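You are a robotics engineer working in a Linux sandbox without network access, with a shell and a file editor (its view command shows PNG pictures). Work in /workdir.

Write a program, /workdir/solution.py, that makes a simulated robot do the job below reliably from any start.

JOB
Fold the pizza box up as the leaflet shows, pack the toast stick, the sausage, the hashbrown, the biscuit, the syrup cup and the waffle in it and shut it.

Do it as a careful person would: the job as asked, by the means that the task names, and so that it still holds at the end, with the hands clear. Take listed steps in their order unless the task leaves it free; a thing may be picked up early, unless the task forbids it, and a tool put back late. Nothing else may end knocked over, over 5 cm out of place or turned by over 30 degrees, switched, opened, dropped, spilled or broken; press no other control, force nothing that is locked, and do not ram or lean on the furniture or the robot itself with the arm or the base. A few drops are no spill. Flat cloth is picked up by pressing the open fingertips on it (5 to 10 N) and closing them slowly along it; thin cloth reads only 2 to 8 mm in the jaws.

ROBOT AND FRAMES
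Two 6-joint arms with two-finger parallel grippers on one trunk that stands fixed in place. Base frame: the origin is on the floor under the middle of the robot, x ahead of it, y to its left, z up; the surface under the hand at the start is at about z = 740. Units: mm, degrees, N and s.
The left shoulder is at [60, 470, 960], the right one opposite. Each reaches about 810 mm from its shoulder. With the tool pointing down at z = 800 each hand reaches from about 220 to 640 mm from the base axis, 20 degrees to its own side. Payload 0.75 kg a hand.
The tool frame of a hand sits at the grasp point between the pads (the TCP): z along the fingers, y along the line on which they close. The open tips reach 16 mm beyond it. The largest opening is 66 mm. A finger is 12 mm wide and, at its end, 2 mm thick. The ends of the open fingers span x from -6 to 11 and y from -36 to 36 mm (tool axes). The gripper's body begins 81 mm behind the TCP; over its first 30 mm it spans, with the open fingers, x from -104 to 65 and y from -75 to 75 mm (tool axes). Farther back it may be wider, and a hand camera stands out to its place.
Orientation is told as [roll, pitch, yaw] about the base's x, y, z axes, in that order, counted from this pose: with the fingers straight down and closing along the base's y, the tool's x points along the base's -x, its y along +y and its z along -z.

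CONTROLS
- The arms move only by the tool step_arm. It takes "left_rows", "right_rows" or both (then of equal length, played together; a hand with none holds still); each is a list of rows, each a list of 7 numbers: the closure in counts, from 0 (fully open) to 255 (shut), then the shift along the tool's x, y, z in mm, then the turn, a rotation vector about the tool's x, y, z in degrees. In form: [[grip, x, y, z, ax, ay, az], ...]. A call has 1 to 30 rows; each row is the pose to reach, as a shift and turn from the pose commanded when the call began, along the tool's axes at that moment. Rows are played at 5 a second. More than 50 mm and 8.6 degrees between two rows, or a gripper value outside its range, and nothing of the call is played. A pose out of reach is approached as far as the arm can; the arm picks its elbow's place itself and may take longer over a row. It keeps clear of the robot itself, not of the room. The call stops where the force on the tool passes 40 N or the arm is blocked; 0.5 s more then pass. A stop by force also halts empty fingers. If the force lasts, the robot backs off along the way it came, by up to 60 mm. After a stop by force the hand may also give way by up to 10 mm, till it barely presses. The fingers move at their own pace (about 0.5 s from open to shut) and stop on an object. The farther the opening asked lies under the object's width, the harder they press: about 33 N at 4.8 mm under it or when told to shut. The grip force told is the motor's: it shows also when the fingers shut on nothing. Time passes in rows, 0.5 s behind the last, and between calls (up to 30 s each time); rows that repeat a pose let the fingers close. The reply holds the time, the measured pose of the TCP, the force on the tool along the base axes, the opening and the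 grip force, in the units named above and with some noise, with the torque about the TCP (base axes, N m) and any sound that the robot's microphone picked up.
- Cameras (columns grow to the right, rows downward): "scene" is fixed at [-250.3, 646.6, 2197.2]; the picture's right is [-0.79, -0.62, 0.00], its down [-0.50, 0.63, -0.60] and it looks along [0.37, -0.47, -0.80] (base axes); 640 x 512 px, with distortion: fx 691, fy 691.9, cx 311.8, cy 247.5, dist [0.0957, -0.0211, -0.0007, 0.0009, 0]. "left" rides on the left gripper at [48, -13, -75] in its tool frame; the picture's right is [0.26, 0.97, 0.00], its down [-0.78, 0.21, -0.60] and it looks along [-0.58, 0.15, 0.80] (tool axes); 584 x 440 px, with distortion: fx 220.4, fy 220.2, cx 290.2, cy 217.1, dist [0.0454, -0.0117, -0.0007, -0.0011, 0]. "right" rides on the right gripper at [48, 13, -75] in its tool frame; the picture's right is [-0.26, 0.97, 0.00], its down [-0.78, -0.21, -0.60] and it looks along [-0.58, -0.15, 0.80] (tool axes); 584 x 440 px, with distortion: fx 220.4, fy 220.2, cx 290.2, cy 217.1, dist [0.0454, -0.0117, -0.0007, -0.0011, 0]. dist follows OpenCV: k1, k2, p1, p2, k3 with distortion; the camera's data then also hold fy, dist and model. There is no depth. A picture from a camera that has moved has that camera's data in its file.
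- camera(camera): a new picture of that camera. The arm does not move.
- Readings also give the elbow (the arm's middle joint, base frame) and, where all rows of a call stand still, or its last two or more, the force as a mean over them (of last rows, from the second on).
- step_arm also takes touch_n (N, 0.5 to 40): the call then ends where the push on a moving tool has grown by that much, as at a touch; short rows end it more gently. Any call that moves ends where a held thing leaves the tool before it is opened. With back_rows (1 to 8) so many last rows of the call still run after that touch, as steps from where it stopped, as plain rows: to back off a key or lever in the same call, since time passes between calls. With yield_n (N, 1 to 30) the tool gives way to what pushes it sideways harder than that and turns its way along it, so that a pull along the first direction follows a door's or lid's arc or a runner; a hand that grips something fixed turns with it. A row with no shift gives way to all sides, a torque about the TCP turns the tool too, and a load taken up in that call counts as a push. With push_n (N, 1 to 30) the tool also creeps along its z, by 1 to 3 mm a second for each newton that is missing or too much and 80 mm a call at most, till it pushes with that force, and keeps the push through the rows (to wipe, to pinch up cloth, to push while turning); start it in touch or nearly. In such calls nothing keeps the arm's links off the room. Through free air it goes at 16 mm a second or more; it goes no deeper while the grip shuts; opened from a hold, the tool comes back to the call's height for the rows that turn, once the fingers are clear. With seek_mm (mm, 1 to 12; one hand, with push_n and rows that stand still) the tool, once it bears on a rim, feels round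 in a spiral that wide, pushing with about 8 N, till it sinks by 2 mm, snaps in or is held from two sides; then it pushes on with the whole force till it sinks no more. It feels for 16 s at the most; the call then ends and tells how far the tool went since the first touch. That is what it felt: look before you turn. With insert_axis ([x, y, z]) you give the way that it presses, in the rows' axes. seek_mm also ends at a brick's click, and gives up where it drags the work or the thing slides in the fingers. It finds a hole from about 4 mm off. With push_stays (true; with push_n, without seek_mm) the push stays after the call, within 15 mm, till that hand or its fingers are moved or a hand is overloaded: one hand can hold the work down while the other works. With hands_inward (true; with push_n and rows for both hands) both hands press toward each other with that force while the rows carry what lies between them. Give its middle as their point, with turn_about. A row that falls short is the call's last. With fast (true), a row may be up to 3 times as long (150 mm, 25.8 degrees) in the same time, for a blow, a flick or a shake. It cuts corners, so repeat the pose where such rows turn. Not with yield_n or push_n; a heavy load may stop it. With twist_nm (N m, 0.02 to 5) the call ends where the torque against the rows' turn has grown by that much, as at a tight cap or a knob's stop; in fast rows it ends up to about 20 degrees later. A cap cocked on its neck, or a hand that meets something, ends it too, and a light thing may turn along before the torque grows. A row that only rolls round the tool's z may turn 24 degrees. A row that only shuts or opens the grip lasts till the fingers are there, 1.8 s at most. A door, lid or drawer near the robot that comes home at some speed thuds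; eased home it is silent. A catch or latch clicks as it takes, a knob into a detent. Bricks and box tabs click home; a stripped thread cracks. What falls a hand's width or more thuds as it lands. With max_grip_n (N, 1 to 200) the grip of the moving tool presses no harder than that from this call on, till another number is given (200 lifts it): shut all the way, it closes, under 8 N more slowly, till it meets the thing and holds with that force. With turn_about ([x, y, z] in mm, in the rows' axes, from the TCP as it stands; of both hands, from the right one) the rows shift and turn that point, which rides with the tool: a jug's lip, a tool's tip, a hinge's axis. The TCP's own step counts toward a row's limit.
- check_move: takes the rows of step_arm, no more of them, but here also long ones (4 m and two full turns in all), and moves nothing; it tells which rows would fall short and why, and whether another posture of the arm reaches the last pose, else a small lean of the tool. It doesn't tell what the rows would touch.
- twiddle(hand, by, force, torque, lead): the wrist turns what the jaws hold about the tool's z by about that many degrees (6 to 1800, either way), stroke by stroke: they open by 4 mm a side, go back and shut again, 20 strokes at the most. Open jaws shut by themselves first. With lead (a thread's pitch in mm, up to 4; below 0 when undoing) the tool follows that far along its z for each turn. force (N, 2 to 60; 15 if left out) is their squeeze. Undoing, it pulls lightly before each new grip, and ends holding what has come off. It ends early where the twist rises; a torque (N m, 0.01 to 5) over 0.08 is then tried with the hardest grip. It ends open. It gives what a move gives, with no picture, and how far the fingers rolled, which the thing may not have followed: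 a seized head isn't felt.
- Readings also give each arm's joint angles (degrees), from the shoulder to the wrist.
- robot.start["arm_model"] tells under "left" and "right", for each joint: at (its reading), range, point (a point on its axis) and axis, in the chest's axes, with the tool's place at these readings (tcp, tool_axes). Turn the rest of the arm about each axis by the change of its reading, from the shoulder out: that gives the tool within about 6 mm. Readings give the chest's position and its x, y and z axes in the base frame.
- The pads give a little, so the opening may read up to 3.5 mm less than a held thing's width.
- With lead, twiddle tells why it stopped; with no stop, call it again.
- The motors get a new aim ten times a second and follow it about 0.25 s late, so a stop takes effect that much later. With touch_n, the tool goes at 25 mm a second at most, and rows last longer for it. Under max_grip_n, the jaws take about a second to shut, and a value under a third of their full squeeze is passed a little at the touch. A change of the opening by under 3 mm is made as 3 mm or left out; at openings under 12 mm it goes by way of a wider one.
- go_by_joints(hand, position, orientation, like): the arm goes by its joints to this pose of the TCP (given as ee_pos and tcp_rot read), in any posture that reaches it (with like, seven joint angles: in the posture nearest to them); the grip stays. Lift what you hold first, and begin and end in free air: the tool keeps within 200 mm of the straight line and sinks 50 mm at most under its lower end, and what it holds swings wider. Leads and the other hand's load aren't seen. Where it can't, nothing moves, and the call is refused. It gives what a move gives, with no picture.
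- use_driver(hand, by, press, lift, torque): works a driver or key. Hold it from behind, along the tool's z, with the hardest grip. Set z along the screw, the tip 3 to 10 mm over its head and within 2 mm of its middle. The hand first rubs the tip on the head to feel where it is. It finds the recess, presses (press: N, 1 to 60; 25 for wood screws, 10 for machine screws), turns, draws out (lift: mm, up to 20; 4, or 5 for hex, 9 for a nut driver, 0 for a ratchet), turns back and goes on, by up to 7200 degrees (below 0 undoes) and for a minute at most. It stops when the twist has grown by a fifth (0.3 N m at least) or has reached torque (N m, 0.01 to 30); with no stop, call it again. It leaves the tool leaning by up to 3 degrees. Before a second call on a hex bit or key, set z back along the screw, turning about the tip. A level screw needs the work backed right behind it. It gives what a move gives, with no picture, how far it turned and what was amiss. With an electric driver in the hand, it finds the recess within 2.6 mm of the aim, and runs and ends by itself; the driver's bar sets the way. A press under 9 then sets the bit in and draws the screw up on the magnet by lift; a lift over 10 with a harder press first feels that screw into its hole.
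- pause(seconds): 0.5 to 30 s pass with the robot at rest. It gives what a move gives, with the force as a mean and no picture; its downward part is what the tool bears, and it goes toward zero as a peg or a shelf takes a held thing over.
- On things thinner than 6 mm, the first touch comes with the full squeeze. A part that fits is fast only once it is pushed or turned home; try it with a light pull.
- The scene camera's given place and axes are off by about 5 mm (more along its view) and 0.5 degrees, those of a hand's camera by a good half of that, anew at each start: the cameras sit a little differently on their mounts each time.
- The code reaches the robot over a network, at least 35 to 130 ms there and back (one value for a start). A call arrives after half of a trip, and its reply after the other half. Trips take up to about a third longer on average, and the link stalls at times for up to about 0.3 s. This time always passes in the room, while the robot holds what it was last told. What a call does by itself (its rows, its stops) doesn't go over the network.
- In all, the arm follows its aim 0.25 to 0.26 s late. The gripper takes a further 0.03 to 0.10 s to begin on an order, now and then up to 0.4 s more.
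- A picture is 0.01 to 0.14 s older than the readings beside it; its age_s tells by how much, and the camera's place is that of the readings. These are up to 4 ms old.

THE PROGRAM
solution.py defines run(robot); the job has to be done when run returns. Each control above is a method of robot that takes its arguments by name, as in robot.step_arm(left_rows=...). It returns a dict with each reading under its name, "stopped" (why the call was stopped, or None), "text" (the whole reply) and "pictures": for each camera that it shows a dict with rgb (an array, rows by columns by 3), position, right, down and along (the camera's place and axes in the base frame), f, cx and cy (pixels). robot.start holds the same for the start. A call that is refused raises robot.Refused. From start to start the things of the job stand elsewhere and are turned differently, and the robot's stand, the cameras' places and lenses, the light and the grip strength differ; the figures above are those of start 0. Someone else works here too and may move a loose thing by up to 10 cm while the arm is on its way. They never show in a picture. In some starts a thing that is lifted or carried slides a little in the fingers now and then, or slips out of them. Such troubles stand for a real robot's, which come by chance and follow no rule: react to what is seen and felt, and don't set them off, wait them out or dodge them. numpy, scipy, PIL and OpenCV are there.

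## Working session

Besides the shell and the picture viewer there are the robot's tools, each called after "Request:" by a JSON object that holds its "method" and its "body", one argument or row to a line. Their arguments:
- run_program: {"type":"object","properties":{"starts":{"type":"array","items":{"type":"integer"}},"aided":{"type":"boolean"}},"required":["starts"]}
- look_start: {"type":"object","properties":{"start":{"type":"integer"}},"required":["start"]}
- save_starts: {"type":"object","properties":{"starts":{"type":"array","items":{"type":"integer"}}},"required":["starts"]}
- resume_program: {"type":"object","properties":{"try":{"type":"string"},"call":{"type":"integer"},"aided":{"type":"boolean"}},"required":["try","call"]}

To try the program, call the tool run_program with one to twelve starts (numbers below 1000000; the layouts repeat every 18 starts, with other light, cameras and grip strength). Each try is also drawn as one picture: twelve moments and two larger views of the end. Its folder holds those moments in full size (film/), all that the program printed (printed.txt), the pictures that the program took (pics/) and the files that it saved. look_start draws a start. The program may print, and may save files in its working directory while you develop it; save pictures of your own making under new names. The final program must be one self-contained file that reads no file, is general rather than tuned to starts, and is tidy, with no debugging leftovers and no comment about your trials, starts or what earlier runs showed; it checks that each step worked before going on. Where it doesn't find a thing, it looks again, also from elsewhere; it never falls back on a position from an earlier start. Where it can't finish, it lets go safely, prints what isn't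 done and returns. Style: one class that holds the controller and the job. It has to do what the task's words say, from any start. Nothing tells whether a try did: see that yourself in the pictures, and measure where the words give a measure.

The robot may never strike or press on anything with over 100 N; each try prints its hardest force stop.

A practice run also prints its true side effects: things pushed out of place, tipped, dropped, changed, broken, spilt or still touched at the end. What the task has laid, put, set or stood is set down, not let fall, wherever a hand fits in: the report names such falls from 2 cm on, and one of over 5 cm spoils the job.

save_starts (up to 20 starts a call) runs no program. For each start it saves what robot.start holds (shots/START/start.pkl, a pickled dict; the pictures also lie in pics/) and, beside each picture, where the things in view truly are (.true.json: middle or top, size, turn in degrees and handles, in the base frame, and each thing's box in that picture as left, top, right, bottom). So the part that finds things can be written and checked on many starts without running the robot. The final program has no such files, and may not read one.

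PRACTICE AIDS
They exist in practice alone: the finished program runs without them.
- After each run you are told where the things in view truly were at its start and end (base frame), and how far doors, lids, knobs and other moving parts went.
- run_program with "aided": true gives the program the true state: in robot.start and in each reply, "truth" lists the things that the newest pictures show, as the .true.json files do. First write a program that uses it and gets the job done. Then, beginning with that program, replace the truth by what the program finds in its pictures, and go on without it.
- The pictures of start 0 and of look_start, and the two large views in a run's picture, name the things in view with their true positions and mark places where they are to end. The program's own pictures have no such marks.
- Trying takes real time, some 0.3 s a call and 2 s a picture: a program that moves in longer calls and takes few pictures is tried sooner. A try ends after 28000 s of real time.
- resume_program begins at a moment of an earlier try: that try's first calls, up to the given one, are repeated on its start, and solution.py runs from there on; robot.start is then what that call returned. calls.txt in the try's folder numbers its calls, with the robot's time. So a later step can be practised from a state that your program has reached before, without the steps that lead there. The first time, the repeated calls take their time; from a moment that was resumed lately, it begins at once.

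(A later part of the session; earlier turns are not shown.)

```bash
cd /workdir && ls && wc -l src/*.py exp/*.py v/*.py && cat mk.sh && cat src/a_head.py
```

```text
__pycache__
cam.py
ctl.py
exp
fit0.py
job.py
kin.py
lg.sh
lg1.sh
lgs.sh
mk.sh
pics
runs
shots
solution.py
src
src_old2
src_old3
src_old4
start0
v
   257 src/a_head.py
   228 src/b_motion.py
   265 src/c_vision.py
   152 src/c_wplace.py
   254 src/d_fold.py
    22 src/e_walls.py
    39 src/x_job.py
   146 src/z_dev.py
    15 exp/common.py
    42 exp/e1.py
    15 exp/e10.py
     6 exp/e11.py
    21 exp/e12.py
    11 exp/e13.py
    35 exp/e14.py
    41 exp/e15.py
    26 exp/e2.py
    53 exp/e3.py
    12 exp/e4.py
    30 exp/e5.py
    32 exp/e6.py
    10 exp/e7.py
    16 exp/e8.py
     8 exp/e9.py
    17 v/dump.py
    10 v/film.py
    13 v/geo.py
    13 v/lay.py
    27 v/lay2.py
    13 v/lib.py
    21 v/map.py
    32 v/mock.py
    20 v/occ.py
    13 v/rows.py
    17 v/t1.py
    11 v/t10.py
    31 v/t2.py
    49 v/t3.py
    45 v/t4.py
    14 v/t5.py
    20 v/t6.py
    10 v/t7.py
    15 v/t8.py
     7 v/t9.py
    14 v/tops.py
    14 v/tops2.py
    16 v/tq.py
    31 v/tq2.py
  2209 total
#!/bin/bash
# usage: mk.sh experiment.py [resume mark files...]
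cd /workdir
e=$1; shift
R="["; for m in "$@"; do R="$R'/workdir/$m',"; done; R="$R]"
{ cat src/[a-x]_*.py; echo; echo "RESUME = $R"; cat src/z_dev.py; echo; cat exp/common.py; echo; cat exp/$e; } > solution.py
python3 -m py_compile solution.py
for m in "$@"; do python3 -c "
import pickle;print('$m: resume at call',pickle.load(open('$m','rb'))['calls'])"; done
date
"""Folds a flat pizza box blank, packs six foods into it and shuts it.

Units are mm, degrees and N. A hand's pose is that of its tip: the middle of the line
between the two fingertips. The box frame lies on the table under the middle of the box's
floor, with y toward the front wall, x toward the far side wall and z up.
"""
import re
from collections import namedtuple
from functools import partial

import cv2
import numpy as np
from scipy.ndimage import map_coordinates
from scipy.spatial.transform import Rotation

X, Y, Z = np.eye(3)
HANDS = ("left", "right")
TABLE = 740.0

# The arms.
SHOULDER = {"left": np.array([60.0, 470.0, 960.0]), "right": np.array([60.0, -470.0, 960.0])}
MIRROR = {"left": np.array([-1, 1, 1, -1, 1, -1]), "right": np.ones(6)}
UPPER_ARM, FOREARM, HAND_LENGTH = np.array([60.0, 0.0, 300.0]), 300.0, 199.7
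JOINT_LOW = np.array([-172, -100, 24, -170, -102, -170])
JOINT_HIGH = np.array([172, 67, 174, 170, 122, 170])
STIFFNESS = np.array([1.4, 5.0, 5.3, 1.4, 2.5, 0.25])  # N m per degree
TIP = np.array([3.0, 0.0, 16.0])
DOWN = np.diag([-1.0, 1.0, -1.0])
OPEN = 66.0
TIP_THICKNESS, TIP_WIDTH = 2.3, 10.0
PIN = 15.0  # the force that pins the card to the table
STEEPEST = 46.0  # how far the hand leans with a fingertip on the table

PARKED = {"left": np.array([290.0, 470.0, 1000.0]), "right": np.array([190.0, -700.0, 1060.0])}
BEAM = 200.0  # no part of a hand may come nearer to the robot's frame than this x

# The map of the table.
MAP_CORNER, MAP_SIZE, MAP_STEP = np.array([0.0, -1100.0]), (1000, 1800), 5.0

# The blank: for each panel its parent, a point and the axis of its crease, and its outline.
CARD = 3.0


def mirrored(half):
    return half + [(-x, y) for x, y in half[::-1]]


def blank_panels():
    panels = {
        "floor": (None, (0, 0), X, mirrored([(96.5, 101.5), (96.5, -101.5)])),
        "front": ("floor", (0, 101.5), X, mirrored([(97.8, 154.6), (97.8, 101.5)])),
        "top": ("front", (0, 154.6), X, mirrored([(92.5, 161.4), (96.5, 154.6)])),
        "inner": ("top", (0, 161.4), X, mirrored(
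            [(36, 211.5), (37.5, 214.3), (68.5, 214.3), (70, 211.5), (92.5, 211.5), (92.5, 161.4)])),
        "back": ("floor", (0, -101.5), -X, mirrored([(96.5, -101.5), (96.5, -157.2)])),
        "lid": ("back", (0, -157.2), -X, mirrored([(92, -157.2), (92, -346)])),
        "flap": ("lid", (0, -346), -X, mirrored([(87, -346), (75, -391)])),
    }
    for name, s in (("far", 1), ("near", -1)):
        parts = {
            name: ("floor", (96.5, 0), -s * Y, [(96.5, 98), (149.7, 98), (149.7, -98), (96.5, -98)]),
            name + " front ear": (name, (0, 98), X, [
                (99.7, 98), (99.7, 157), (138, 157), (148, 137.5), (148, 98)]),
            name + " back ear": (name, (0, -98), -X, [
                (148, -98), (148, -140), (138, -160.3), (99.7, -160.3), (99.7, -98)]),
            name + " wing": ("lid", (92, 0), -s * Y, [
                (92, -162), (104, -166), (120, -181.5), (136, -208), (136, -323), (92, -340.5)]),
        }
        for part, (parent, (x, y), axis, outline) in parts.items():
            panels[part] = (parent, (s * x, y), axis, [(s * a, b) for a, b in outline][::s])
    return panels


PANELS = blank_panels()
SIDES = {"near": -1, "far": 1}
CREASES = [name for name in PANELS if name != "floor"]
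SLOTS = [[(s * 35, 97.6), (s * 35, 92), (s * 71, 92), (s * 71, 97.6)][::s] for s in (1, -1)]

FLAT = 8.0  # a panel under this angle has no gap for a fingertip
HOLD = 15.0  # how long a crease is held bent so that it sets
# Panels that are stood up: length, wanted angle, least angle, and how far they are bent over for that.
STANDING = {"near": (53.2, 84, 76, 156), "far": (53.2, 84, 76, 156), "wing": (44, 85, 78, 155),
            "flap": (45, 92, 88, 165), "inner": (53.5, 75, 58, 150)}

# Where each quantity sits in the estimator's state.
JOINTS = {"left": slice(0, 6), "right": slice(6, 12)}
MOUNT = {"left": slice(12, 15), "right": slice(15, 18)}
SCENE, BOX, WOBBLE = slice(18, 24), slice(24, 27), slice(27, 33)
FOLD = {name: 33 + i for i, name in enumerate(CREASES)}
STATE_SIZE = 33 + len(CREASES)


Crease = namedtuple("Crease", "origin out sense tilt lean")
Fit = namedtuple("Fit", "state covariance right wrong")  # with the numbers of edge points that fit and that lie on wood


class Failed(Exception):
    """A step of the job could not be done."""


def vec(*values):
    return np.array(values, float)


def unit(v):
    return v / (np.linalg.norm(v, axis=-1, keepdims=True) + 1e-12)


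def turn(rotvec):
    """The rotation matrix of a rotation vector in degrees."""
    return cv2.Rodrigues(np.radians(np.asarray(rotvec, float)))[0]


def turn_of(matrix):
    return Rotation.from_matrix(matrix).as_rotvec(degrees=True)


def from_rpy(rpy):
    return Rotation.from_euler("xyz", rpy, degrees=True).as_matrix() @ DOWN


def to_rpy(matrix):
    return Rotation.from_matrix(matrix @ DOWN).as_euler("xyz", degrees=True)


def wrap(angle, period=360.0):
    return (angle + period / 2) % period - period / 2


def excess(value):
    return np.maximum(value, 0)


def lasting(angle, held=0.0):
    """The angle to which a crease springs back once it was bent that far for so many seconds."""
    return (0.66 - 0.1 * np.exp(-held / 8)) * (angle - 13.4)


def links(hand, q):
    """The elbow, the wrist, the tip, the tool's axes and the six joint axes."""
    q = q * MIRROR[hand]
    base = turn(Z * q[0])
    fore = base @ turn(Y * (q[1] + q[2]))
    rolled = fore @ turn(Z * q[3])
    tool = rolled @ turn(Y * q[4]) @ turn(Z * q[5])
    elbow = SHOULDER[hand] + base @ turn(Y * q[1]) @ UPPER_ARM
    wrist = elbow + fore[:, 2] * FOREARM
    axes = np.array([Z, base[:, 1], base[:, 1], fore[:, 2], rolled[:, 1], tool[:, 2]])
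    return elbow, wrist, wrist + tool @ (TIP + Z * HAND_LENGTH), tool, axes * MIRROR[hand][:, None]


def forward(hand, q):
    return links(hand, q)[2:4]


def inverse(hand, tip, tool, like=None):
    """Joint angles for a pose, the wrist's nearest to `like`; None beyond the arm's reach."""
    wrist = tip - tool @ (TIP + Z * HAND_LENGTH) - SHOULDER[hand]
    upper = np.linalg.norm(UPPER_ARM)
    cosine = (wrist @ wrist - upper ** 2 - FOREARM ** 2) / (2 * upper * FOREARM)
    if abs(cosine) > 1:
        return None
    bend = np.arccos(cosine)
    lean = (np.arctan2(np.hypot(*wrist[:2]), wrist[2])
            - np.arctan2(FOREARM * np.sin(bend), upper + FOREARM * cosine))
    crook = np.arctan2(UPPER_ARM[0], UPPER_ARM[2])
    arm = np.degrees([np.arctan2(wrist[1], wrist[0]), lean - crook, bend + crook])
    m = (turn(Z * arm[0]) @ turn(Y * (arm[1] + arm[2]))).T @ tool
    roll, pitch, spin = np.degrees([np.arctan2(m[1, 2], m[0, 2]), np.arccos(np.clip(m[2, 2], -1, 1)),
                                    np.arctan2(m[2, 1], -m[2, 0])])
    ways = [np.r_[arm, roll, pitch, spin] * MIRROR[hand],
            np.r_[arm, wrap(roll + 180), -pitch, wrap(spin + 180)] * MIRROR[hand]]
    if like is None:
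        return min(ways, key=lambda q: abs(q[3]))
    return min(ways, key=lambda q: np.abs(q - like)[3:].sum())


def within_limits(q, margin=0.0):
    return q is not None and bool(np.all(q > JOINT_LOW + margin) and np.all(q < JOINT_HIGH - margin))


def pixels(picture, points):
    """Where points, given in the camera's axes, lie in its picture."""
    depth = np.maximum(points[..., 2], 1e-3)
    x, y = points[..., 0] / depth, points[..., 1] / depth
    r = np.minimum(x * x + y * y, 4)
    k1, k2, p1, p2, k3 = picture["dist"]
    gain = 1 + r * (k1 + r * (k2 + r * k3))
    return np.stack([picture["f"] * (x * gain + 2 * p1 * x * y + p2 * (r + 2 * x * x)) + picture["cx"],
                     picture["fy"] * (y * gain + p1 * (r + 2 * y * y) + 2 * p2 * x * y) + picture["cy"]], -1)


def in_view(points):
    return np.hypot(points[..., 0], points[..., 1]) < 1.9 * points[..., 2]


def camera_axes(picture):
    return np.array([picture["right"], picture["down"], picture["along"]], float).T


def sample(image, where):
    return map_coordinates(image, [where[..., 1], where[..., 0]], order=1, mode="nearest")


def depth_map(mask):
    """How far inside a mask of the table each place lies; below zero outside it."""
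    inner, outer = (cv2.distanceTransform(np.uint8(m), cv2.DIST_L2, 5) for m in (mask, ~mask))
    return (inner - outer) * MAP_STEP


def on_map(image, places):
    return sample(image, ((places[..., :2] - MAP_CORNER) / MAP_STEP)[..., ::-1])


def family(name):
    """A panel and all that hang on it."""
    return [name] + [other for child in CREASES if PANELS[child][0] == name for other in family(child)]


def panel_poses(state):
    """For each panel, the rotation and shift from the flat blank to the base frame."""
    x, y, yaw = state[BOX]
    poses = {"floor": (turn(Z * yaw), vec(x, y, TABLE))}
    for name in CREASES:
        parent, (px, py), axis, _ = PANELS[name]
        rotation, shift = poses[parent]
        pivot = vec(px, py, CARD / 2)
        folded = rotation @ turn(axis * state[FOLD[name]])
        poses[name] = (folded, shift + rotation @ pivot - folded @ pivot)
    return poses


def cut_edges():
    """Points along the blank's cut edges: panel, place, direction and outward normal."""
    names, places, ways = [], [], []
    outlines = [(name, PANELS[name][3]) for name in PANELS] + [("floor", slot) for slot in SLOTS]
    for name, outline in outlines:
        for a, b in zip(outline, outline[1:] + outline[:1]):
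            a, b = vec(*a, 0), vec(*b, 0)
            length = np.linalg.norm(b - a)
            if length < 9:
                continue
            way = (b - a) / length
            for s in np.linspace(3, length - 3, int(length / 5) + 1):
                beyond = a + way * s + np.cross(Z, way) * 1.0
                joined = any(cv2.pointPolygonTest(np.float32(other[3]), tuple(beyond[:2]), False) >= 0
                             for key, other in PANELS.items() if key != name)
                if not joined:
                    names.append(name)
                    places.append(a + way * s)
                    ways.append(way)
    return np.array(names), np.array(places), np.array(ways), np.cross(Z, ways)


EDGE_PANEL, EDGE_PLACE, EDGE_WAY, EDGE_OUT = cut_edges()
```

```bash
cd /workdir && cat src/b_motion.py
```

```text
class PizzaBoxJob:
    """The arms' controller, the estimator of arms and box, and the job."""

    def __init__(self, robot):
        self.robot = robot
        self.reading = robot.start
        self.state = np.zeros(STATE_SIZE)
        spread = np.full(STATE_SIZE, 1e-3)
        for hand in HANDS:
            spread[JOINTS[hand]] = [0.7, 0.6, 0.6, 2.2, 2.2, 2.5]
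            spread[MOUNT[hand]] = 0.35
        spread[SCENE] = [6, 6, 8, 0.5, 0.5, 0.5]
        self.covariance = np.diag(spread ** 2)
        self.camera_shift = {hand: np.zeros(3) for hand in HANDS}
        self.command = {}
        self.aim = {}
        self.trend = {hand: np.zeros(6) for hand in HANDS}
        self.trim = {hand: np.zeros(6) for hand in HANDS}
        self.effort = {hand: np.zeros(6) for hand in HANDS}
        self.width = {hand: OPEN for hand in HANDS}
        self.force = {hand: np.zeros(3) for hand in HANDS}
        self.load = {hand: np.zeros(3) for hand in HANDS}
        self.squeeze = 200.0
        self.carrying = False
        self.room = self.support = None

    # ------------------------------------------------------------------ the arms

    def call(self, control, **arguments):
        reply = getattr(self.robot, control)(**arguments)
        if "left_ee_pos" in reply:
            self.reading = reply
        return reply

    def read_pose(self, hand):
        tool = from_rpy(self.reading[hand + "_tcp_rot"])
        return vec(*self.reading[hand + "_ee_pos"]) + tool @ TIP, tool

    def read_joints(self, hand):
        rough = np.delete(vec(*self.reading[hand + "_joint angles"]), 2)
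        fine = inverse(hand, *self.read_pose(hand), like=rough)
        return rough if fine is None else fine

    def joints(self, hand):
        """The true joint angles, as far as they are known."""
        return self.read_joints(hand) + self.state[JOINTS[hand]]

    def pose(self, hand):
        return forward(hand, self.joints(hand))

    def order(self, hand, tip, tool):
        """Commands a pose outright; rows count from the commanded pose, which a stop leaves unknown."""
        self.command[hand] = tip, tool
        self.call("go_by_joints", hand=hand, position=list(map(float, tip - tool @ TIP)),
                  orientation=list(map(float, to_rpy(tool))))

    def anchor(self, hand):
        self.aim[hand], self.force[hand], self.effort[hand] = self.joints(hand), np.zeros(3), np.zeros(6)
        self.order(hand, *self.read_pose(hand))

    def motor_pose(self, hand, q, force, trend):
        """The pose to command so that the soft joints, moving with that trend, are at q and exert the force."""
        elbow, wrist, tip, _, axes = links(hand, q)
        reach = np.hypot(*(wrist - SHOULDER[hand])[:2])
        sag = vec(0, 0.0024 * reach, 0.37, 0, 0, 0)
        friction = vec(0.15, 0.15 + 0.0014 * reach, 0.48, 0.2, 0.27, 0.17)
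        pivots = np.array([SHOULDER[hand]] * 2 + [elbow] + [wrist] * 3)
        torque = np.cross(axes, tip - pivots) @ force / 1000
        lead = friction * trend - sag + torque / STIFFNESS + self.trim[hand] + self.effort[hand]
        return forward(hand, q - self.state[JOINTS[hand]] + lead)

    def play(self, tracks, trend=None):
        """Plays, for each hand, a list of (joint angles, opening, force), one entry a row.

        The lead that overcomes the joints' friction is taken back at the end: a joint that rests has none.
        """
        count = max(len(track) for track in tracks.values()) + 2
        poses = {}
        for hand, track in tracks.items():
            poses[hand] = []
            for k, (q, width, force) in enumerate(track + track[-1:] * (count - len(track))):
                if k < len(track):
                    self.trend[hand] = np.clip((q - self.aim[hand]) / 0.04, -1, 1) if trend is None else trend
                self.aim[hand], self.width[hand], self.force[hand] = q, width, force
                poses[hand].append((*self.motor_pose(hand, q, force, self.trend[hand] * (k <= len(track))), width))
        rows = [{hand: poses[hand][i] for hand in tracks} for i in range(count)]
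        while rows:
            batch, last = [], self.command
            while rows and len(batch) < 30:
                now = rows[0]
                parts = 1 + int(max(max(np.linalg.norm(now[h][0] - last[h][0]) / 47,
                                        np.linalg.norm(turn_of(last[h][1].T @ now[h][1])) / 8.4) for h in tracks))
                last = {h: (*self.between(last[h], now[h], 1 / parts), now[h][2]) for h in tracks}
                if any(np.linalg.norm(turn_of(self.command[h][1].T @ last[h][1])) > 150 for h in tracks):
                    break
                batch.append(last)
                rows = rows[parts == 1:]
            rows = batch[self.send(batch):] + rows

    def send(self, batch):
        """Sends one call's rows; tells how many of them were played."""
        arguments = {}
        for hand in batch[0]:
            tip, tool = self.command[hand]
            arguments[hand + "_rows"] = [
                [float(np.clip(255 * (1 - width / OPEN), 0, 255)),
                 *map(float, (p - r @ TIP - tip + tool @ TIP) @ tool), *map(float, turn_of(tool.T @ r))]
                for p, r, width in (row[hand] for row in batch)]
        reply = self.call("step_arm", max_grip_n=self.squeeze, **arguments)
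        stop = reply["stopped"] or ""
        if "left the tool" in stop and not self.carrying:
            played = int(re.search(r"row (\d+)", stop).group(1))
            for hand, (tip, tool, _) in batch[played - 1].items():
                self.order(hand, tip, tool)
            return played
        if stop or "out of reach" in reply["text"]:
            for hand in batch[0]:
                self.anchor(hand)
            raise Failed("the arm stopped short: " + (stop or "out of reach"))
        for hand in batch[0]:
            self.command[hand] = batch[-1][hand][:2]
        return len(batch)

    @staticmethod
    def between(a, b, share):
        return a[0] + (b[0] - a[0]) * share, a[1] @ turn(turn_of(a[1].T @ b[1]) * share)

    def track(self, hand, waypoints, speed, start=None, least=1):
        """Rows along straight lines through waypoints: (tip, tool[, opening[, force]])."""
        q, width, force = start or (self.aim[hand], self.width[hand], self.force[hand])
        here = forward(hand, q)
        rows = []
        for tip, tool, *rest in waypoints:
            new_width = rest[0] if rest and rest[0] is not None else width
            new_force = rest[1] if len(rest) > 1 else np.zeros(3)
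            count = max(least, int(np.ceil(max(np.linalg.norm(tip - here[0]) / speed,
                                               np.linalg.norm(turn_of(here[1].T @ tool)) / 7.5))))
            for k in range(1, count + 1):
                q = inverse(hand, *self.between(here, (tip, tool), k / count), like=q)
                if not within_limits(q):
                    raise Failed(f"the {hand} hand can't reach {np.round(tip)}")
                rows.append((q, width + (new_width - width) * k / count, force + (new_force - force) * k / count))
            here, width, force = (tip, tool), new_width, new_force
        return rows

    def move(self, hand, *waypoints, speed=35.0):
        self.play({hand: self.track(hand, waypoints, speed)})

    def settle(self, hand, tolerance=1.2, tries=4):
        """In free air, trims the command till the tip rests where it was aimed."""
        for _ in range(tries):
            if np.linalg.norm(self.pose(hand)[0] - forward(hand, self.aim[hand])[0]) < tolerance:
                break
            error = self.aim[hand] - self.joints(hand)
            away = np.abs(error) > [0.05, 0.07, 0.08, 0.2, 0.15, 0.3]
            onward = away & (np.sign(error) * self.trend[hand] > 0.9)
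            self.trim[hand] += np.clip(error, -1, 1) * np.where(onward, 0.9, 0.4 * away)
            self.play({hand: [(self.aim[hand], self.width[hand], self.force[hand])]}, np.sign(error) * away)

    def strive(self, hand):
        """Under a load, asks more of the joints that have given way; tells how far off the tip is."""
        limit = vec(3.5, 1.5, 1.2, 1.5, 1.0, 2.0)
        self.effort[hand] = np.clip(self.effort[hand] + 0.9 * (self.aim[hand] - self.joints(hand)), -limit, limit)
        return np.linalg.norm(self.pose(hand)[0] - forward(hand, self.aim[hand])[0])

    def grip(self, hand, width, rows=1):
        self.play({hand: [(self.aim[hand], width, self.force[hand])] * rows})

    def strain(self, hand, poses):
        """How awkward a series of poses is for the arm: near limits, stretched, or with the wrist straight."""
        q, cost = None, 0.0
        for tip, tool, *_ in poses:
            q = inverse(hand, tip, tool, like=q)
            if not within_limits(q, 4):
                return np.inf
            room = np.minimum(q - JOINT_LOW, JOINT_HIGH - q)
            cost = max(cost, np.maximum(20 - room, 0).sum() + 2 * max(20 - abs(q[4]), 0))
        return cost + abs(inverse(hand, *poses[0][:2])[5] - self.aim[hand][5]) / 60

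    def travel(self, hand, tip, tool, width=None, height=TABLE + 110):
        """Goes up to a height, over by the joints, and straight down to a pose."""
        here, axes = forward(hand, self.aim[hand])
        self.effort[hand] = np.zeros(6)
        width = self.width[hand] if width is None else width
        rows = self.track(hand, [(here + Z * max(height - here[2], 0), axes)], 45) if here[2] < height - 5 else []
        start, opening = (rows[-1][0] if rows else self.aim[hand]), self.width[hand]
        above = tip + Z * max(height - tip[2], 0)
        goal = inverse(hand, above, tool)
        if not within_limits(goal):
            raise Failed(f"the {hand} hand can't reach {np.round(tip)}")
        way = [forward(hand, start + (goal - start) * k / 20) for k in range(21)]
        count = 1 + int(20 * max(max(np.linalg.norm(b[0] - a[0]) / 42, np.linalg.norm(turn_of(a[1].T @ b[1])) / 7.5)
                                 for a, b in zip(way, way[1:])))
        q = start
        for k in range(1, count + 1):
            q = start + (goal - start) * k / count
            place, axes = forward(hand, q)
            lifted = inverse(hand, place + Z * max(min(height, above[2]) - place[2], 0), axes, like=q)
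            rows.append((q if lifted is None else lifted, opening + (width - opening) * k / count, np.zeros(3)))
        self.play({hand: rows + self.track(hand, [(tip, tool, width)], 30, start=rows[-1])})

    def regulate(self, hand, force, most=9.0):
        """Trims what is asked of the joints toward that force on the world; tells how much push is missing."""
        miss = vec(*self.reading[hand + "_contact_force"]) + force
        miss[:2] -= np.clip(miss[:2], -1.5, 1.5)
        self.force[hand] = self.force[hand] + np.maximum(miss * [0.5, 0.5, 0.8], [-99, -99, -most])
        return -miss[2]

    def bear(self, hand, waypoints, force, speed=7.0, rows=14):
        """Goes through waypoints while the fingertips bear on the card, in the end with that force."""
        track = self.track(hand, waypoints, speed)
        rise = (force - self.load[hand]) / len(track)
        for k in range(0, len(track), rows):
            part = track[k:k + rows]
            self.play({hand: [(q, width, self.force[hand] + rise * (i + 1)) for i, (q, width, _) in enumerate(part)]})
            self.load[hand] = self.load[hand] + rise * len(part)
            self.regulate(hand, self.load[hand], 5.0)

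    def press(self, hand, pose, push):
        """Comes down to a pose and presses till the force is there."""
        self.load[hand] = -Z * push
        track = self.track(hand, [pose], 6)
        self.play({hand: track + [(*track[-1][:2], -Z * push * share) for share in (0, 0.5, 1)]})
        for _ in range(6):
            if abs(self.regulate(hand, -Z * push)) < 3.5:
                return
            self.grip(hand, self.width[hand])
        raise Failed(f"the {hand} hand finds nothing to press on")
```

```bash
cd /workdir && cat src/c_vision.py
```

```text
    # ------------------------------------------------------------------ seeing

    def shoot(self, name):
        """A new picture, with the joint angles and the mount of the camera that took it."""
        picture = dict(self.call("camera", camera=name)["pictures"][name], name=name)
        if name in HANDS:
            tip, tool = self.read_pose(name)
            picture["joints"] = self.read_joints(name)
            picture["mount"] = ((picture["position"] - tip) @ tool, tool.T @ camera_axes(picture))
            picture["opening"] = self.reading[name + "_width"]
        return picture

    def camera_pose(self, picture, state=None):
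        """The camera's true place and axes."""
        state = self.state if state is None else state
        name = picture["name"]
        if name == "scene":
            return picture["position"] + state[SCENE][:3], turn(state[SCENE][3:]) @ camera_axes(picture)
        tip, tool = forward(name, picture["joints"] + state[JOINTS[name]])
        tool = turn(state[WOBBLE][3:]) @ tool @ turn(state[MOUNT[name]])
        place, axes = picture["mount"]
        return tip + state[WOBBLE][:3] + tool @ (place + self.camera_shift[name]), tool @ axes

    def project(self, picture, points, state=None):
        place, axes = self.camera_pose(picture, state)
        return pixels(picture, (points - place) @ axes)

    def sight_fingers(self, pictures):
        """Finds how a hand's camera sits, from the edges of the open fingers in its pictures."""
        lines = []
        for s in (-1, 1):
            lines += [((2.5, 33 * s, 0), (-3.5, 33 * s, 0), Z), ((-5.6, 33 * s, -4.7), (-9.6, 33 * s, -57.7), -X),
                      ((6.05, 37.6 * s, -4.7), (10.9, 46.9 * s, -27.7), Y * s)]
        points = np.concatenate([np.linspace(a, b, 8) for a, b, _ in lines])
        ways = np.repeat([unit(vec(*b) - vec(*a)) for a, b, _ in lines], 8, 0)
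        outs = np.repeat([out for _, _, out in lines], 8, 0)
        first = pictures[0]
        red = np.mean([cv2.GaussianBlur(p["rgb"][..., 0].astype(np.float32), (0, 0), 0.7) for p in pictures], 0)
        place, axes = first["mount"]
        shift = vec(0, 0, -1.7)

        def seen(offset, at=points):
            return pixels(first, (at - place - offset) @ axes)

        for span in (18, 10, 5, 3):
            spot = seen(shift)
            normal = unit(seen(shift, points + ways) - spot)[:, ::-1] * [-1, 1]
            normal *= np.sign(((seen(shift, points + outs) - spot) * normal).sum(1))[:, None]
            steps = np.arange(-span - 2, span + 2.01, 0.25)
            line = sample(red, spot[:, None] + steps[:, None] * normal[:, None])
            rise = (line[:, 12:-4] - line[:, 4:-12]) / (line[:, :-16] + 30)
            found = rise.max(1) > 0.25
            target = spot + steps[8:-8][rise.argmax(1), None] * normal
            for _ in range(5):
                miss = ((target - seen(shift)) * normal).sum(1)
                slope = np.stack([((seen(shift + d) - seen(shift)) * normal).sum(1) for d in np.eye(3)], 1)
                weight = found / (1 + (miss / max(0.5, span / 5)) ** 2)
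                shift = shift + np.linalg.solve(slope.T @ (slope * weight[:, None]) + np.eye(3) / 50,
                                                slope.T @ (weight * miss) - shift / 50)
        self.camera_shift[first["name"]] = shift

    def top_view(self, picture, height, corner, size, scale):
        """The picture as seen from straight above at that height; rows run along x, columns along y."""
        x, y = np.meshgrid(*(corner[i] + np.arange(0, size[i], scale) for i in (0, 1)), indexing="ij")
        place, axes = self.camera_pose(picture)
        points = (np.stack([x, y, np.full_like(x, height)], -1) - place) @ axes
        spot = pixels(picture, points).astype(np.float32)
        spot[np.hypot(points[..., 0], points[..., 1]) > 1.8 * points[..., 2]] = -9
        return cv2.remap(picture["rgb"], spot[..., 0], spot[..., 1], cv2.INTER_LINEAR)

    def find_blank(self, picture):
        """Finds the flat blank anywhere on the table; tells how well it matches, from 0 to 1."""
        corner, scale, half = vec(-250, -1150), 5.0, 72
        view = self.top_view(picture, TABLE + CARD, corner, (1400, 2100), scale).astype(np.float32)
        warmth = np.log((view[..., 0] + 8) / (view[..., 2] + 8))
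        card = ((warmth < 0.42) & (view[..., 2] > 85)).astype(np.float32)
        wood = ((warmth > 0.55) & (view[..., 0] > 60)).astype(np.float32)
        middle = vec(0, -90, 0)
        best = (-1,)
        for yaw in range(-180, 180, 3):
            shape = np.zeros((2 * half + 1,) * 2, np.uint8)
            for *_, outline in PANELS.values():
                points = (np.c_[outline, np.zeros(len(outline))] - middle) @ turn(Z * yaw).T / scale + half
                cv2.fillPoly(shape, [np.round(points[:, 1::-1]).astype(np.int32)], 1)
            rim = cv2.dilate(shape, np.ones((7, 7))) - shape
            score = cv2.matchTemplate(card - wood, np.float32(shape / shape.sum() - 0.5 * rim / rim.sum()),
                                      cv2.TM_CCORR) / 1.5
            row, column = np.unravel_index(score.argmax(), score.shape)
            best = max(best, (score.max(), yaw, row, column))
        score, yaw, row, column = best
        self.state[BOX] = [*(corner + (vec(row, column) + half) * scale - (turn(Z * yaw) @ middle)[:2]), yaw]
        self.forget(BOX, [15, 15, 3])
        return score

    def map_table(self, pictures):
        """Maps how far each place lies from the table's rim and from the things that stand on it."""
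        views = [self.top_view(picture, TABLE, MAP_CORNER, MAP_SIZE, MAP_STEP) for picture in pictures]
        blank = np.zeros(views[0].shape[:2], np.uint8)
        for *_, outline in PANELS.values():
            corners = np.array([self.at(x, y, 0)[:2] for x, y in outline])
            cv2.fillPoly(blank, [np.int32((corners - MAP_CORNER)[:, ::-1] / MAP_STEP + 0.5)], 1)
        around = cv2.dilate(blank, np.ones((21, 21))) > blank
        table = cv2.dilate(blank, np.ones((5, 5)))
        for view in views:
            red, green, blue = cv2.split(cv2.GaussianBlur(view.astype(np.float32), (0, 0), 0.7) + 8)
            hue, warm = np.log(red / green), np.log(red / blue) > 0.42
            table |= (warm & (red > 0.6 * np.median(red[around & warm]))
                      & (np.abs(hue - np.median(hue[around & warm])) < 0.17))
        parts = cv2.connectedComponents(cv2.morphologyEx(table, cv2.MORPH_OPEN, np.ones((7, 7))))[1]
        table = parts == np.median(parts[blank > 0])
        unseen = cv2.dilate(np.uint8(~views[0].any(-1)), np.ones((5, 5))) > 0
        free = table | unseen & (depth_map(table) > -70)
        free[:int(np.median(table[:, blank.any(0)].argmax(0))) + 6] = True
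        self.room, self.support = depth_map(free), depth_map(table)

    def forget(self, where, spread):
        """Widens the doubt about a part of the state."""
        index = np.atleast_1d(np.arange(STATE_SIZE)[where])
        self.covariance[index, index] += np.square(spread)

    def edge_points(self, state, local):
        poses = panel_poses(state)
        points = np.zeros_like(local)
        for name, (rotation, shift) in poses.items():
            mine = EDGE_PANEL == name
            points[mine] = local[mine] @ rotation.T + shift
        return points

    @staticmethod
    def hidden(eye, points, state):
        """Which of the box's edge points lie behind another of its panels."""
        covered = np.zeros(len(points), bool)
        for name, (rotation, shift) in panel_poses(state).items():
            a, b = (eye - shift) @ rotation - Z * CARD / 2, (points - shift) @ rotation - Z * CARD / 2
            crosses = (a[2] * b[:, 2] < 0) & (np.abs(b[:, 2]) > CARD / 2 + 0.5) & (EDGE_PANEL != name)
            outline = np.float32(PANELS[name][3])
            for i in np.flatnonzero(crosses & ~covered):
                hit = a + (b[i] - a) * a[2] / (a[2] - b[i, 2])
                covered[i] = cv2.pointPolygonTest(outline, (hit[0], hit[1]), True) > -3
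        return covered

    @staticmethod
    def tints(picture):
        """The picture's blue, in which card is bright, and its warmth, in which wood is."""
        rgb = cv2.GaussianBlur(picture["rgb"].astype(np.float32), (0, 0), 0.7)
        return rgb[..., 2], np.log((rgb[..., 0] + 8) / (rgb[..., 2] + 8))

    def search(self, picture, panels, step):
        """The state with the box moved, by some steps of that many mm, to where its outline best parts card from wood."""
        blue, warmth = self.tints(picture)
        card, wood = (warmth < 0.42) & (blue > 55), warmth > 0.55
        eye, axes = self.camera_pose(picture)
        points = self.edge_points(self.state, EDGE_PLACE + Z * CARD / 2)
        out = self.edge_points(self.state, EDGE_PLACE + Z * CARD / 2 + EDGE_OUT) - points
        pick = np.flatnonzero(~self.hidden(eye, points, self.state) & np.isin(EDGE_PANEL, panels))[::2]
        ray = unit(points - eye)
        out = unit(out - ray * (out * ray).sum(1, keepdims=True))
        margin = (0.7 * step + 2 * np.linalg.norm(points - eye, axis=1) / picture["f"])[:, None]
        steps = np.arange(-10, 11)
        shifts = np.stack(np.meshgrid(steps, steps, [0]), -1).reshape(-1, 1, 3)
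        middle, best = self.at(0, 0, 0), (-np.inf,)
        for yaw in np.arange(-8, 9) * 0.35 * step:
            spots = []
            for side in (-1, 1):
                moved = ((points + side * margin * out)[pick] - middle) @ turn(Z * yaw).T + middle + shifts * step
                ahead = (moved - eye) @ axes
                spot = np.round(pixels(picture, ahead)).astype(int)
                inside = np.all((spot >= 0) & (spot < card.shape[::-1]), -1) & in_view(ahead)
                spots.append((spot[..., 1] * inside, spot[..., 0] * inside))
            score = ((card[spots[0]] & wood[spots[1]]).sum(1) - 0.5 * (wood[spots[0]] & inside).sum(1)
                     - 0.5 * np.linalg.norm(shifts[:, 0], axis=1) - 1.5 * abs(yaw) / step)
            best = max(best, (score.max(), *shifts[score.argmax(), 0, :2] * step, yaw))
        state = self.state.copy()
        state[BOX] += best[1:]
        return state

    def fit_edges(self, picture, state, prior, panels):
        """Fits the state, from a guess, to the cut edges of these panels."""
        blue, warmth = self.tints(picture)
        trust = np.linalg.inv(self.covariance)
        loose = np.diag(self.covariance) > 1e-4
        for limit in (24, 14, 8, 5, 3, 3):
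            eye, axes = self.camera_pose(picture, state)
            floor = self.edge_points(state, EDGE_PLACE)
            up = self.edge_points(state, EDGE_PLACE + Z) - floor
            local = EDGE_PLACE + np.outer(((eye - floor) * up).sum(1) > 0, Z * CARD)

            def seen(state, at=local):
                return self.project(picture, self.edge_points(state, at), state)

            spot = seen(state)
            normal = unit(seen(state, local + EDGE_WAY) - spot)[:, ::-1] * [-1, 1]
            normal *= np.sign(((seen(state, local + EDGE_OUT) - spot) * normal).sum(1))[:, None]
            slope = np.zeros((len(spot), STATE_SIZE))
            slope[:, loose] = np.stack([((seen(state + d) - spot) * normal).sum(1) / 0.01
                                        for d in np.eye(STATE_SIZE)[loose] * 0.01], 1)
            points = self.edge_points(state, local)
            visible = (np.isin(EDGE_PANEL, panels) & in_view((points - eye) @ axes) & ~self.hidden(eye, points, state)
                       & np.all((spot > 4) & (spot < vec(*blue.shape[::-1]) - 5), 1))
            doubt = np.sqrt(np.einsum("ij,jk,ik->i", slope, self.covariance, slope))
            span = np.minimum(limit, 3 + 3 * doubt)[:, None]
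            steps = np.arange(-limit - 4, limit + 4.01, 0.5)
            where = spot[:, None] + steps[:, None] * normal[:, None]
            b, w = sample(blue, where), sample(warmth, where)
            steps = steps[8:-8]
            fall = b[:, 6:-10] - b[:, 10:-6]
            card_ends = (w[:, 2:-14] < 0.42) & (b[:, 2:-14] > 55) & (np.maximum(w[:, 13:-3], w[:, 16:]) > w[:, 2:-14] + 0.25)
            score = fall * card_ends * (np.abs(steps) <= span) * (1 - 0.3 * (steps / span) ** 2)
            k, i = score[:, 1:-1].argmax(1) + 1, np.arange(len(spot))
            before, peak, after = fall[i, k - 1], fall[i, k], fall[i, k + 1]
            usable = visible & (score[i, k] > 12) & (peak >= before) & (peak >= after)
            miss = steps[k] + 0.25 * (before - after) / np.minimum(before - 2 * peak + after, -1e-6)
            step = np.zeros(STATE_SIZE)
            for round_ in range(6):
                noise = max(0.5, limit / (3 + 1.5 * round_))
                weight = usable * 0.2 / noise ** 2 / (1 + ((miss - slope @ step) / noise) ** 2) ** 2
                posterior = np.linalg.inv(slope.T @ (slope * weight[:, None]) + trust)
                step = posterior @ (slope.T @ (weight * miss) - trust @ (state - prior))
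            state = state + step
        wrong = visible & (w[:, :6].min(1) > 0.55) & (b[:, :6].min(1) > 15)
        return Fit(state, (posterior + posterior.T) / 2, (usable & (np.abs(miss - slope @ step) < 1.2)).sum(), wrong.sum())

    def observe(self, picture):
        """Corrects the state by a picture of the box, trying several guesses where the doubt is wide."""
        self.state[WOBBLE] = 0
        self.covariance[WOBBLE, :] = self.covariance[:, WOBBLE] = 0
        self.forget(WOBBLE, [0.7, 0.7, 0.7, 0.2, 0.2, 0.2])
        doubt = np.sqrt(np.diag(self.covariance))
        unsure = [name for name in CREASES if doubt[FOLD[name]] > 10]
        panels = [name for name in PANELS if not any(name in family(other) for other in unsure)]
        guesses = [self.state] + [self.search(picture, panels, step)
                                  for step, least in ((3.5, 1), (11.0, 10)) if doubt[BOX][2] > least]

        def best_of(fits):
            return max(fits, key=lambda fit: fit.right - fit.wrong)

        best = best_of(self.fit_edges(picture, guess, self.state, panels) for guess in guesses)
        for name in unsure:
            panels += [name] + [other for other in family(name) if other not in unsure]
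            guesses = np.tile([best.state, self.state], (5, 1, 1))
            guesses[1:, :, FOLD[name]] = [[0], [35], [65], [90]]
            best = best_of(self.fit_edges(picture, guess, prior, panels) for guess, prior in guesses)
        self.seen(picture, best)
        if best.right < 16 + 3 * best.wrong:
            raise Failed("the box isn't where it was")
        self.state, self.covariance = best.state, best.covariance

    # ------------------------------------------------------------------ the box's frame

    def at(self, x, y, z):
        """A point of the box's frame in the base frame."""
        return turn(Z * self.state[BOX][2]) @ vec(x, y, z) + vec(*self.state[BOX][:2], TABLE)

    def way(self, x, y, z):
        return turn(Z * self.state[BOX][2]) @ vec(x, y, z)

    def local(self, point):
        return (point - self.at(0, 0, 0)) @ turn(Z * self.state[BOX][2])

    def tool(self, along, closing):
        """Tool axes with the fingers along one direction of the box's frame, closing along another."""
        z = unit(self.way(*along))
        x = unit(np.cross(self.way(*closing), z))
        return np.array([x, np.cross(z, x), z]).T
```

```bash
cd /workdir && cat src/c_wplace.py
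```

```text
    # ------------------------------------------------------------------ finding the box and moving it

    def look(self, camera="right"):
        self.observe(self.shoot(camera))

    def angle(self, name):
        """A fold's angle, the inner wall's with that of the wall's top; 0 while it is in doubt."""
        share = np.isin(np.arange(STATE_SIZE), [FOLD[name], FOLD["top" if name == "inner" else name]]) * 1.0
        return share @ self.state * (share @ self.covariance @ share < 7 ** 2)

    def disturb(self, name, angle):
        """Notes that a panel is being worked on, and should end at about that angle."""
        self.state[FOLD[name]] = angle
        self.forget(FOLD[name], 15)
        if name == "inner":
            self.state[[FOLD["top"], FOLD[name]]] = angle / 2
        self.forget(BOX, [8, 8, 3])
        for other in CREASES:
            self.forget(FOLD[other], 3 * (self.state[FOLD[other]] > 20) * (name in family(other)))

    def park(self, hand):
        self.travel(hand, PARKED[hand], DOWN, OPEN)

    def view(self, point, heading):
        """Brings the right hand near a point of the box's frame, with its camera turned about that way."""
        tip = self.at(*point)
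        radial = (tip - SHOULDER["right"]) * [1, 1, 0]
        tip += X * excess(BEAM + 115 - tip[0]) - unit(radial) * excess(np.linalg.norm(radial) - 520)
        tools = (turn(Z * (self.state[BOX][2] + heading + extra)) @ DOWN for extra in (0, 20, -20, 40, -40))
        tool = next((tool for tool in tools if within_limits(inverse("right", tip, tool), 6)), DOWN)
        self.travel("right", tip, tool, OPEN)

    def relocate(self):
        """Finds the box anew: from above, then over a wider range, then with the scene camera."""
        for camera, spread in (("right", [12, 12, 4]), ("right", [60, 60, 14]), ("scene", [60, 60, 14])):
            if camera == "scene":
                self.park("right")
            else:
                self.view((10, -80, 210), 0)
            self.forget(BOX, spread)
            try:
                return self.look(camera)
            except Failed:
                continue
        raise Failed("the box can't be found")

    def best_place(self, costs):
        """Among poses of the box, the one at which one of these ways of doing a step costs least.

        A cost is a function of `spot`, which tells where a point of the box lies in each pose.
        Returns the pose, the side wall by which to move the box there, and the best way's index.
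        """
        walls = [side for side in SIDES if self.angle(side) > 66]
        steps = np.arange(-20, 21) * 12.0
        moves = np.stack(np.meshgrid(steps, steps, np.arange(-10, 11) * 6.0 if walls else [0.0]), -1).reshape(-1, 3)
        moving = moves.any(1)

        def spot(x, y, share=1.0):
            poses = self.state[BOX] + moves * share
            cos, sin = np.cos(np.radians(poses[:, 2])), np.sin(np.radians(poses[:, 2]))
            return poses[:, :2] + np.stack([cos * x - sin * y, sin * x + cos * y], -1)

        front = max(self.local(self.edge_points(self.state, EDGE_PLACE))[:, 1].max(), 104) + 2
        rim = np.concatenate([np.linspace(a, b, 8) for s in (1, -1) for a, b in (
            ((0, front), (s * 95, front)), ((s * 95, front), (s * 150, min(front - 45, 150))),
            ((s * 150, min(front - 45, 150)), (s * 150, -100)), ((s * 150, -100), (s * 136, -325)),
            ((s * 136, -325), (s * 40, -395)))])
        room, *midway = (np.min([on_map(self.room, spot(*point, share)) for point in rim], 0)
                         for share in (1, 0.35, 0.7))
        tightest = np.min([room, *midway], 0)
        total = (3 * moving * excess(18 - room) + 30 * excess(min(room[~moving][0] - 3, 8) - tightest)
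                 + 3 * excess(60 - np.minimum(*(on_map(self.support, spot(0, y)) for y in (0, -160))))
                 + excess(110 - np.min([spot(*point)[:, 0] for point in rim[::4]], 0))
                 + 16 * moving + 0.04 * np.linalg.norm(moves * [1, 1, 3], axis=1))
        handles = np.array([self.upright_cost(spot(SIDES[side] * 99, -30), 90) + self.upright_cost(
            spot(SIDES[side] * 99, -30, 0), 90) for side in walls] or [0 * total])
        ways = np.array([cost(spot) for cost in costs])
        total += handles.min(0) * moving + ways.min(0)
        best = total.argmin()
        self.log("place", moves[best], round(total[best]), round(ways[:, best].min()), "now", round(total[~moving][0]), "room", round(room[best]))
        return self.state[BOX] + moves[best], walls and walls[handles[:, best].argmin()], ways[:, best].argmin()

    @staticmethod
    def upright_cost(places, span):
        """The cost of working at these places with the right hand upright, when it is that wide."""
        reach = np.linalg.norm(places - SHOULDER["right"][:2], axis=-1)
        return 2 * (excess(BEAM + span - places[:, 0]) + excess(reach - 555) + excess(250 - reach))

    def crease_cost(self, name, along, spot):
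        """The cost of raising a panel there. The arm is stiffest across its own plane, and a push
        within that plane changes the force on the pin."""
        _, point, axis, _ = PANELS[name]
        origin, axis, out = point + np.abs(axis[:2]) * along, axis[:2], np.cross(Z, axis)[:2]
        radial = spot(*origin) - SHOULDER["right"][:2]
        reach = np.linalg.norm(radial, axis=1)
        cosine = np.clip((radial * (spot(*origin + out) - spot(*origin))).sum(1) / reach, -1, 1)
        angle = np.degrees(np.arccos(cosine))
        margin = np.minimum(
            np.interp(angle, [0, 15, 30, 45, 105, 120, 135, 180], [450, 490, 525, 535, 500, 450, 410, 395]) - reach,
            reach - np.interp(angle, [0, 30, 60, 120, 180], [320, 260, 220, 230, 300]))
        nearest = np.min([spot(*origin + out * a + axis * b)[:, 0] for a, b in (
            (105, 30), (105, -30), (25, 110), (25, -110), (-150, 60), (-150, -60))], 0)
        return (22000 * np.abs(cosine) / reach + 2 * excess(20 - margin) + 2 * excess(BEAM + 5 - nearest)
                + 3 * excess(20 - on_map(self.support, spot(*origin + out * 60))))

    def make_room(self, *costs):
        """Slides the box to where one of these ways of doing a step is easiest; tells which."""
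        for count in range(4):
            goal, wall, way = self.best_place(costs)
            if count == 3 or np.array_equal(goal, self.state[BOX]):
                return way
            if wall:
                self.shift(wall, goal)
            else:
                self.drag(goal)
            self.relocate()

    def drag(self, goal):
        """Presses both fingertips on the middle of the flat blank and slides it to a place."""
        way = vec(*(goal - self.state[BOX])[:2], 0)
        start, tool = self.at(0, -85, CARD), self.tool(-Z, Y)
        self.travel("right", start + Z * 10, tool, OPEN)
        self.press("right", (start, tool, OPEN), 7)
        before = self.pose("right")[0]
        self.bear("right", [(start + way * 1.15, tool, OPEN)], unit(way) * 2.5 - Z * 7, speed=8, rows=7)
        self.state[BOX][:2] += 0.87 * (self.pose("right")[0] - before)[:2]
        self.move("right", (self.pose("right")[0] + Z * 10, tool), speed=5)

    def shift(self, side, goal):
        """Takes a side wall between the fingers and slides the box to a pose."""
        start = self.state[BOX].copy()

        def pose(place, height, sense, width):
            axes = turn(Z * place[2])
            return (vec(*place[:2], TABLE + height) + axes @ vec(SIDES[side] * 99, -30, 0),
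                    axes @ turn(Z * 90 * sense) @ DOWN, width)

        sense = min((1, -1), key=lambda sense: self.strain("right", [pose(p, 28, sense, 0) for p in (start, goal)]))
        self.travel("right", *pose(start, 28, sense, 50))
        self.squeeze = 200.0
        self.grip("right", 0, rows=2)
        if not 0.8 < self.opening() < 5:
            self.disturb(side, 60)
            raise Failed("the side wall isn't between the fingers")
        before = self.pose("right")
        count = 1 + int(abs(goal[2] - start[2]) / 4)
        self.move("right", *[pose(start + (goal - start) * k / count, 29, sense, 0) for k in range(1, count + 1)],
                  speed=16)
        after = self.pose("right")
        yaw = turn_of(after[1] @ before[1].T)[2]
        self.state[BOX] = [*(after[0] + turn(Z * yaw) @ (self.at(0, 0, 0) - before[0]))[:2], start[2] + yaw]
        self.grip("right", 50, rows=2)
```

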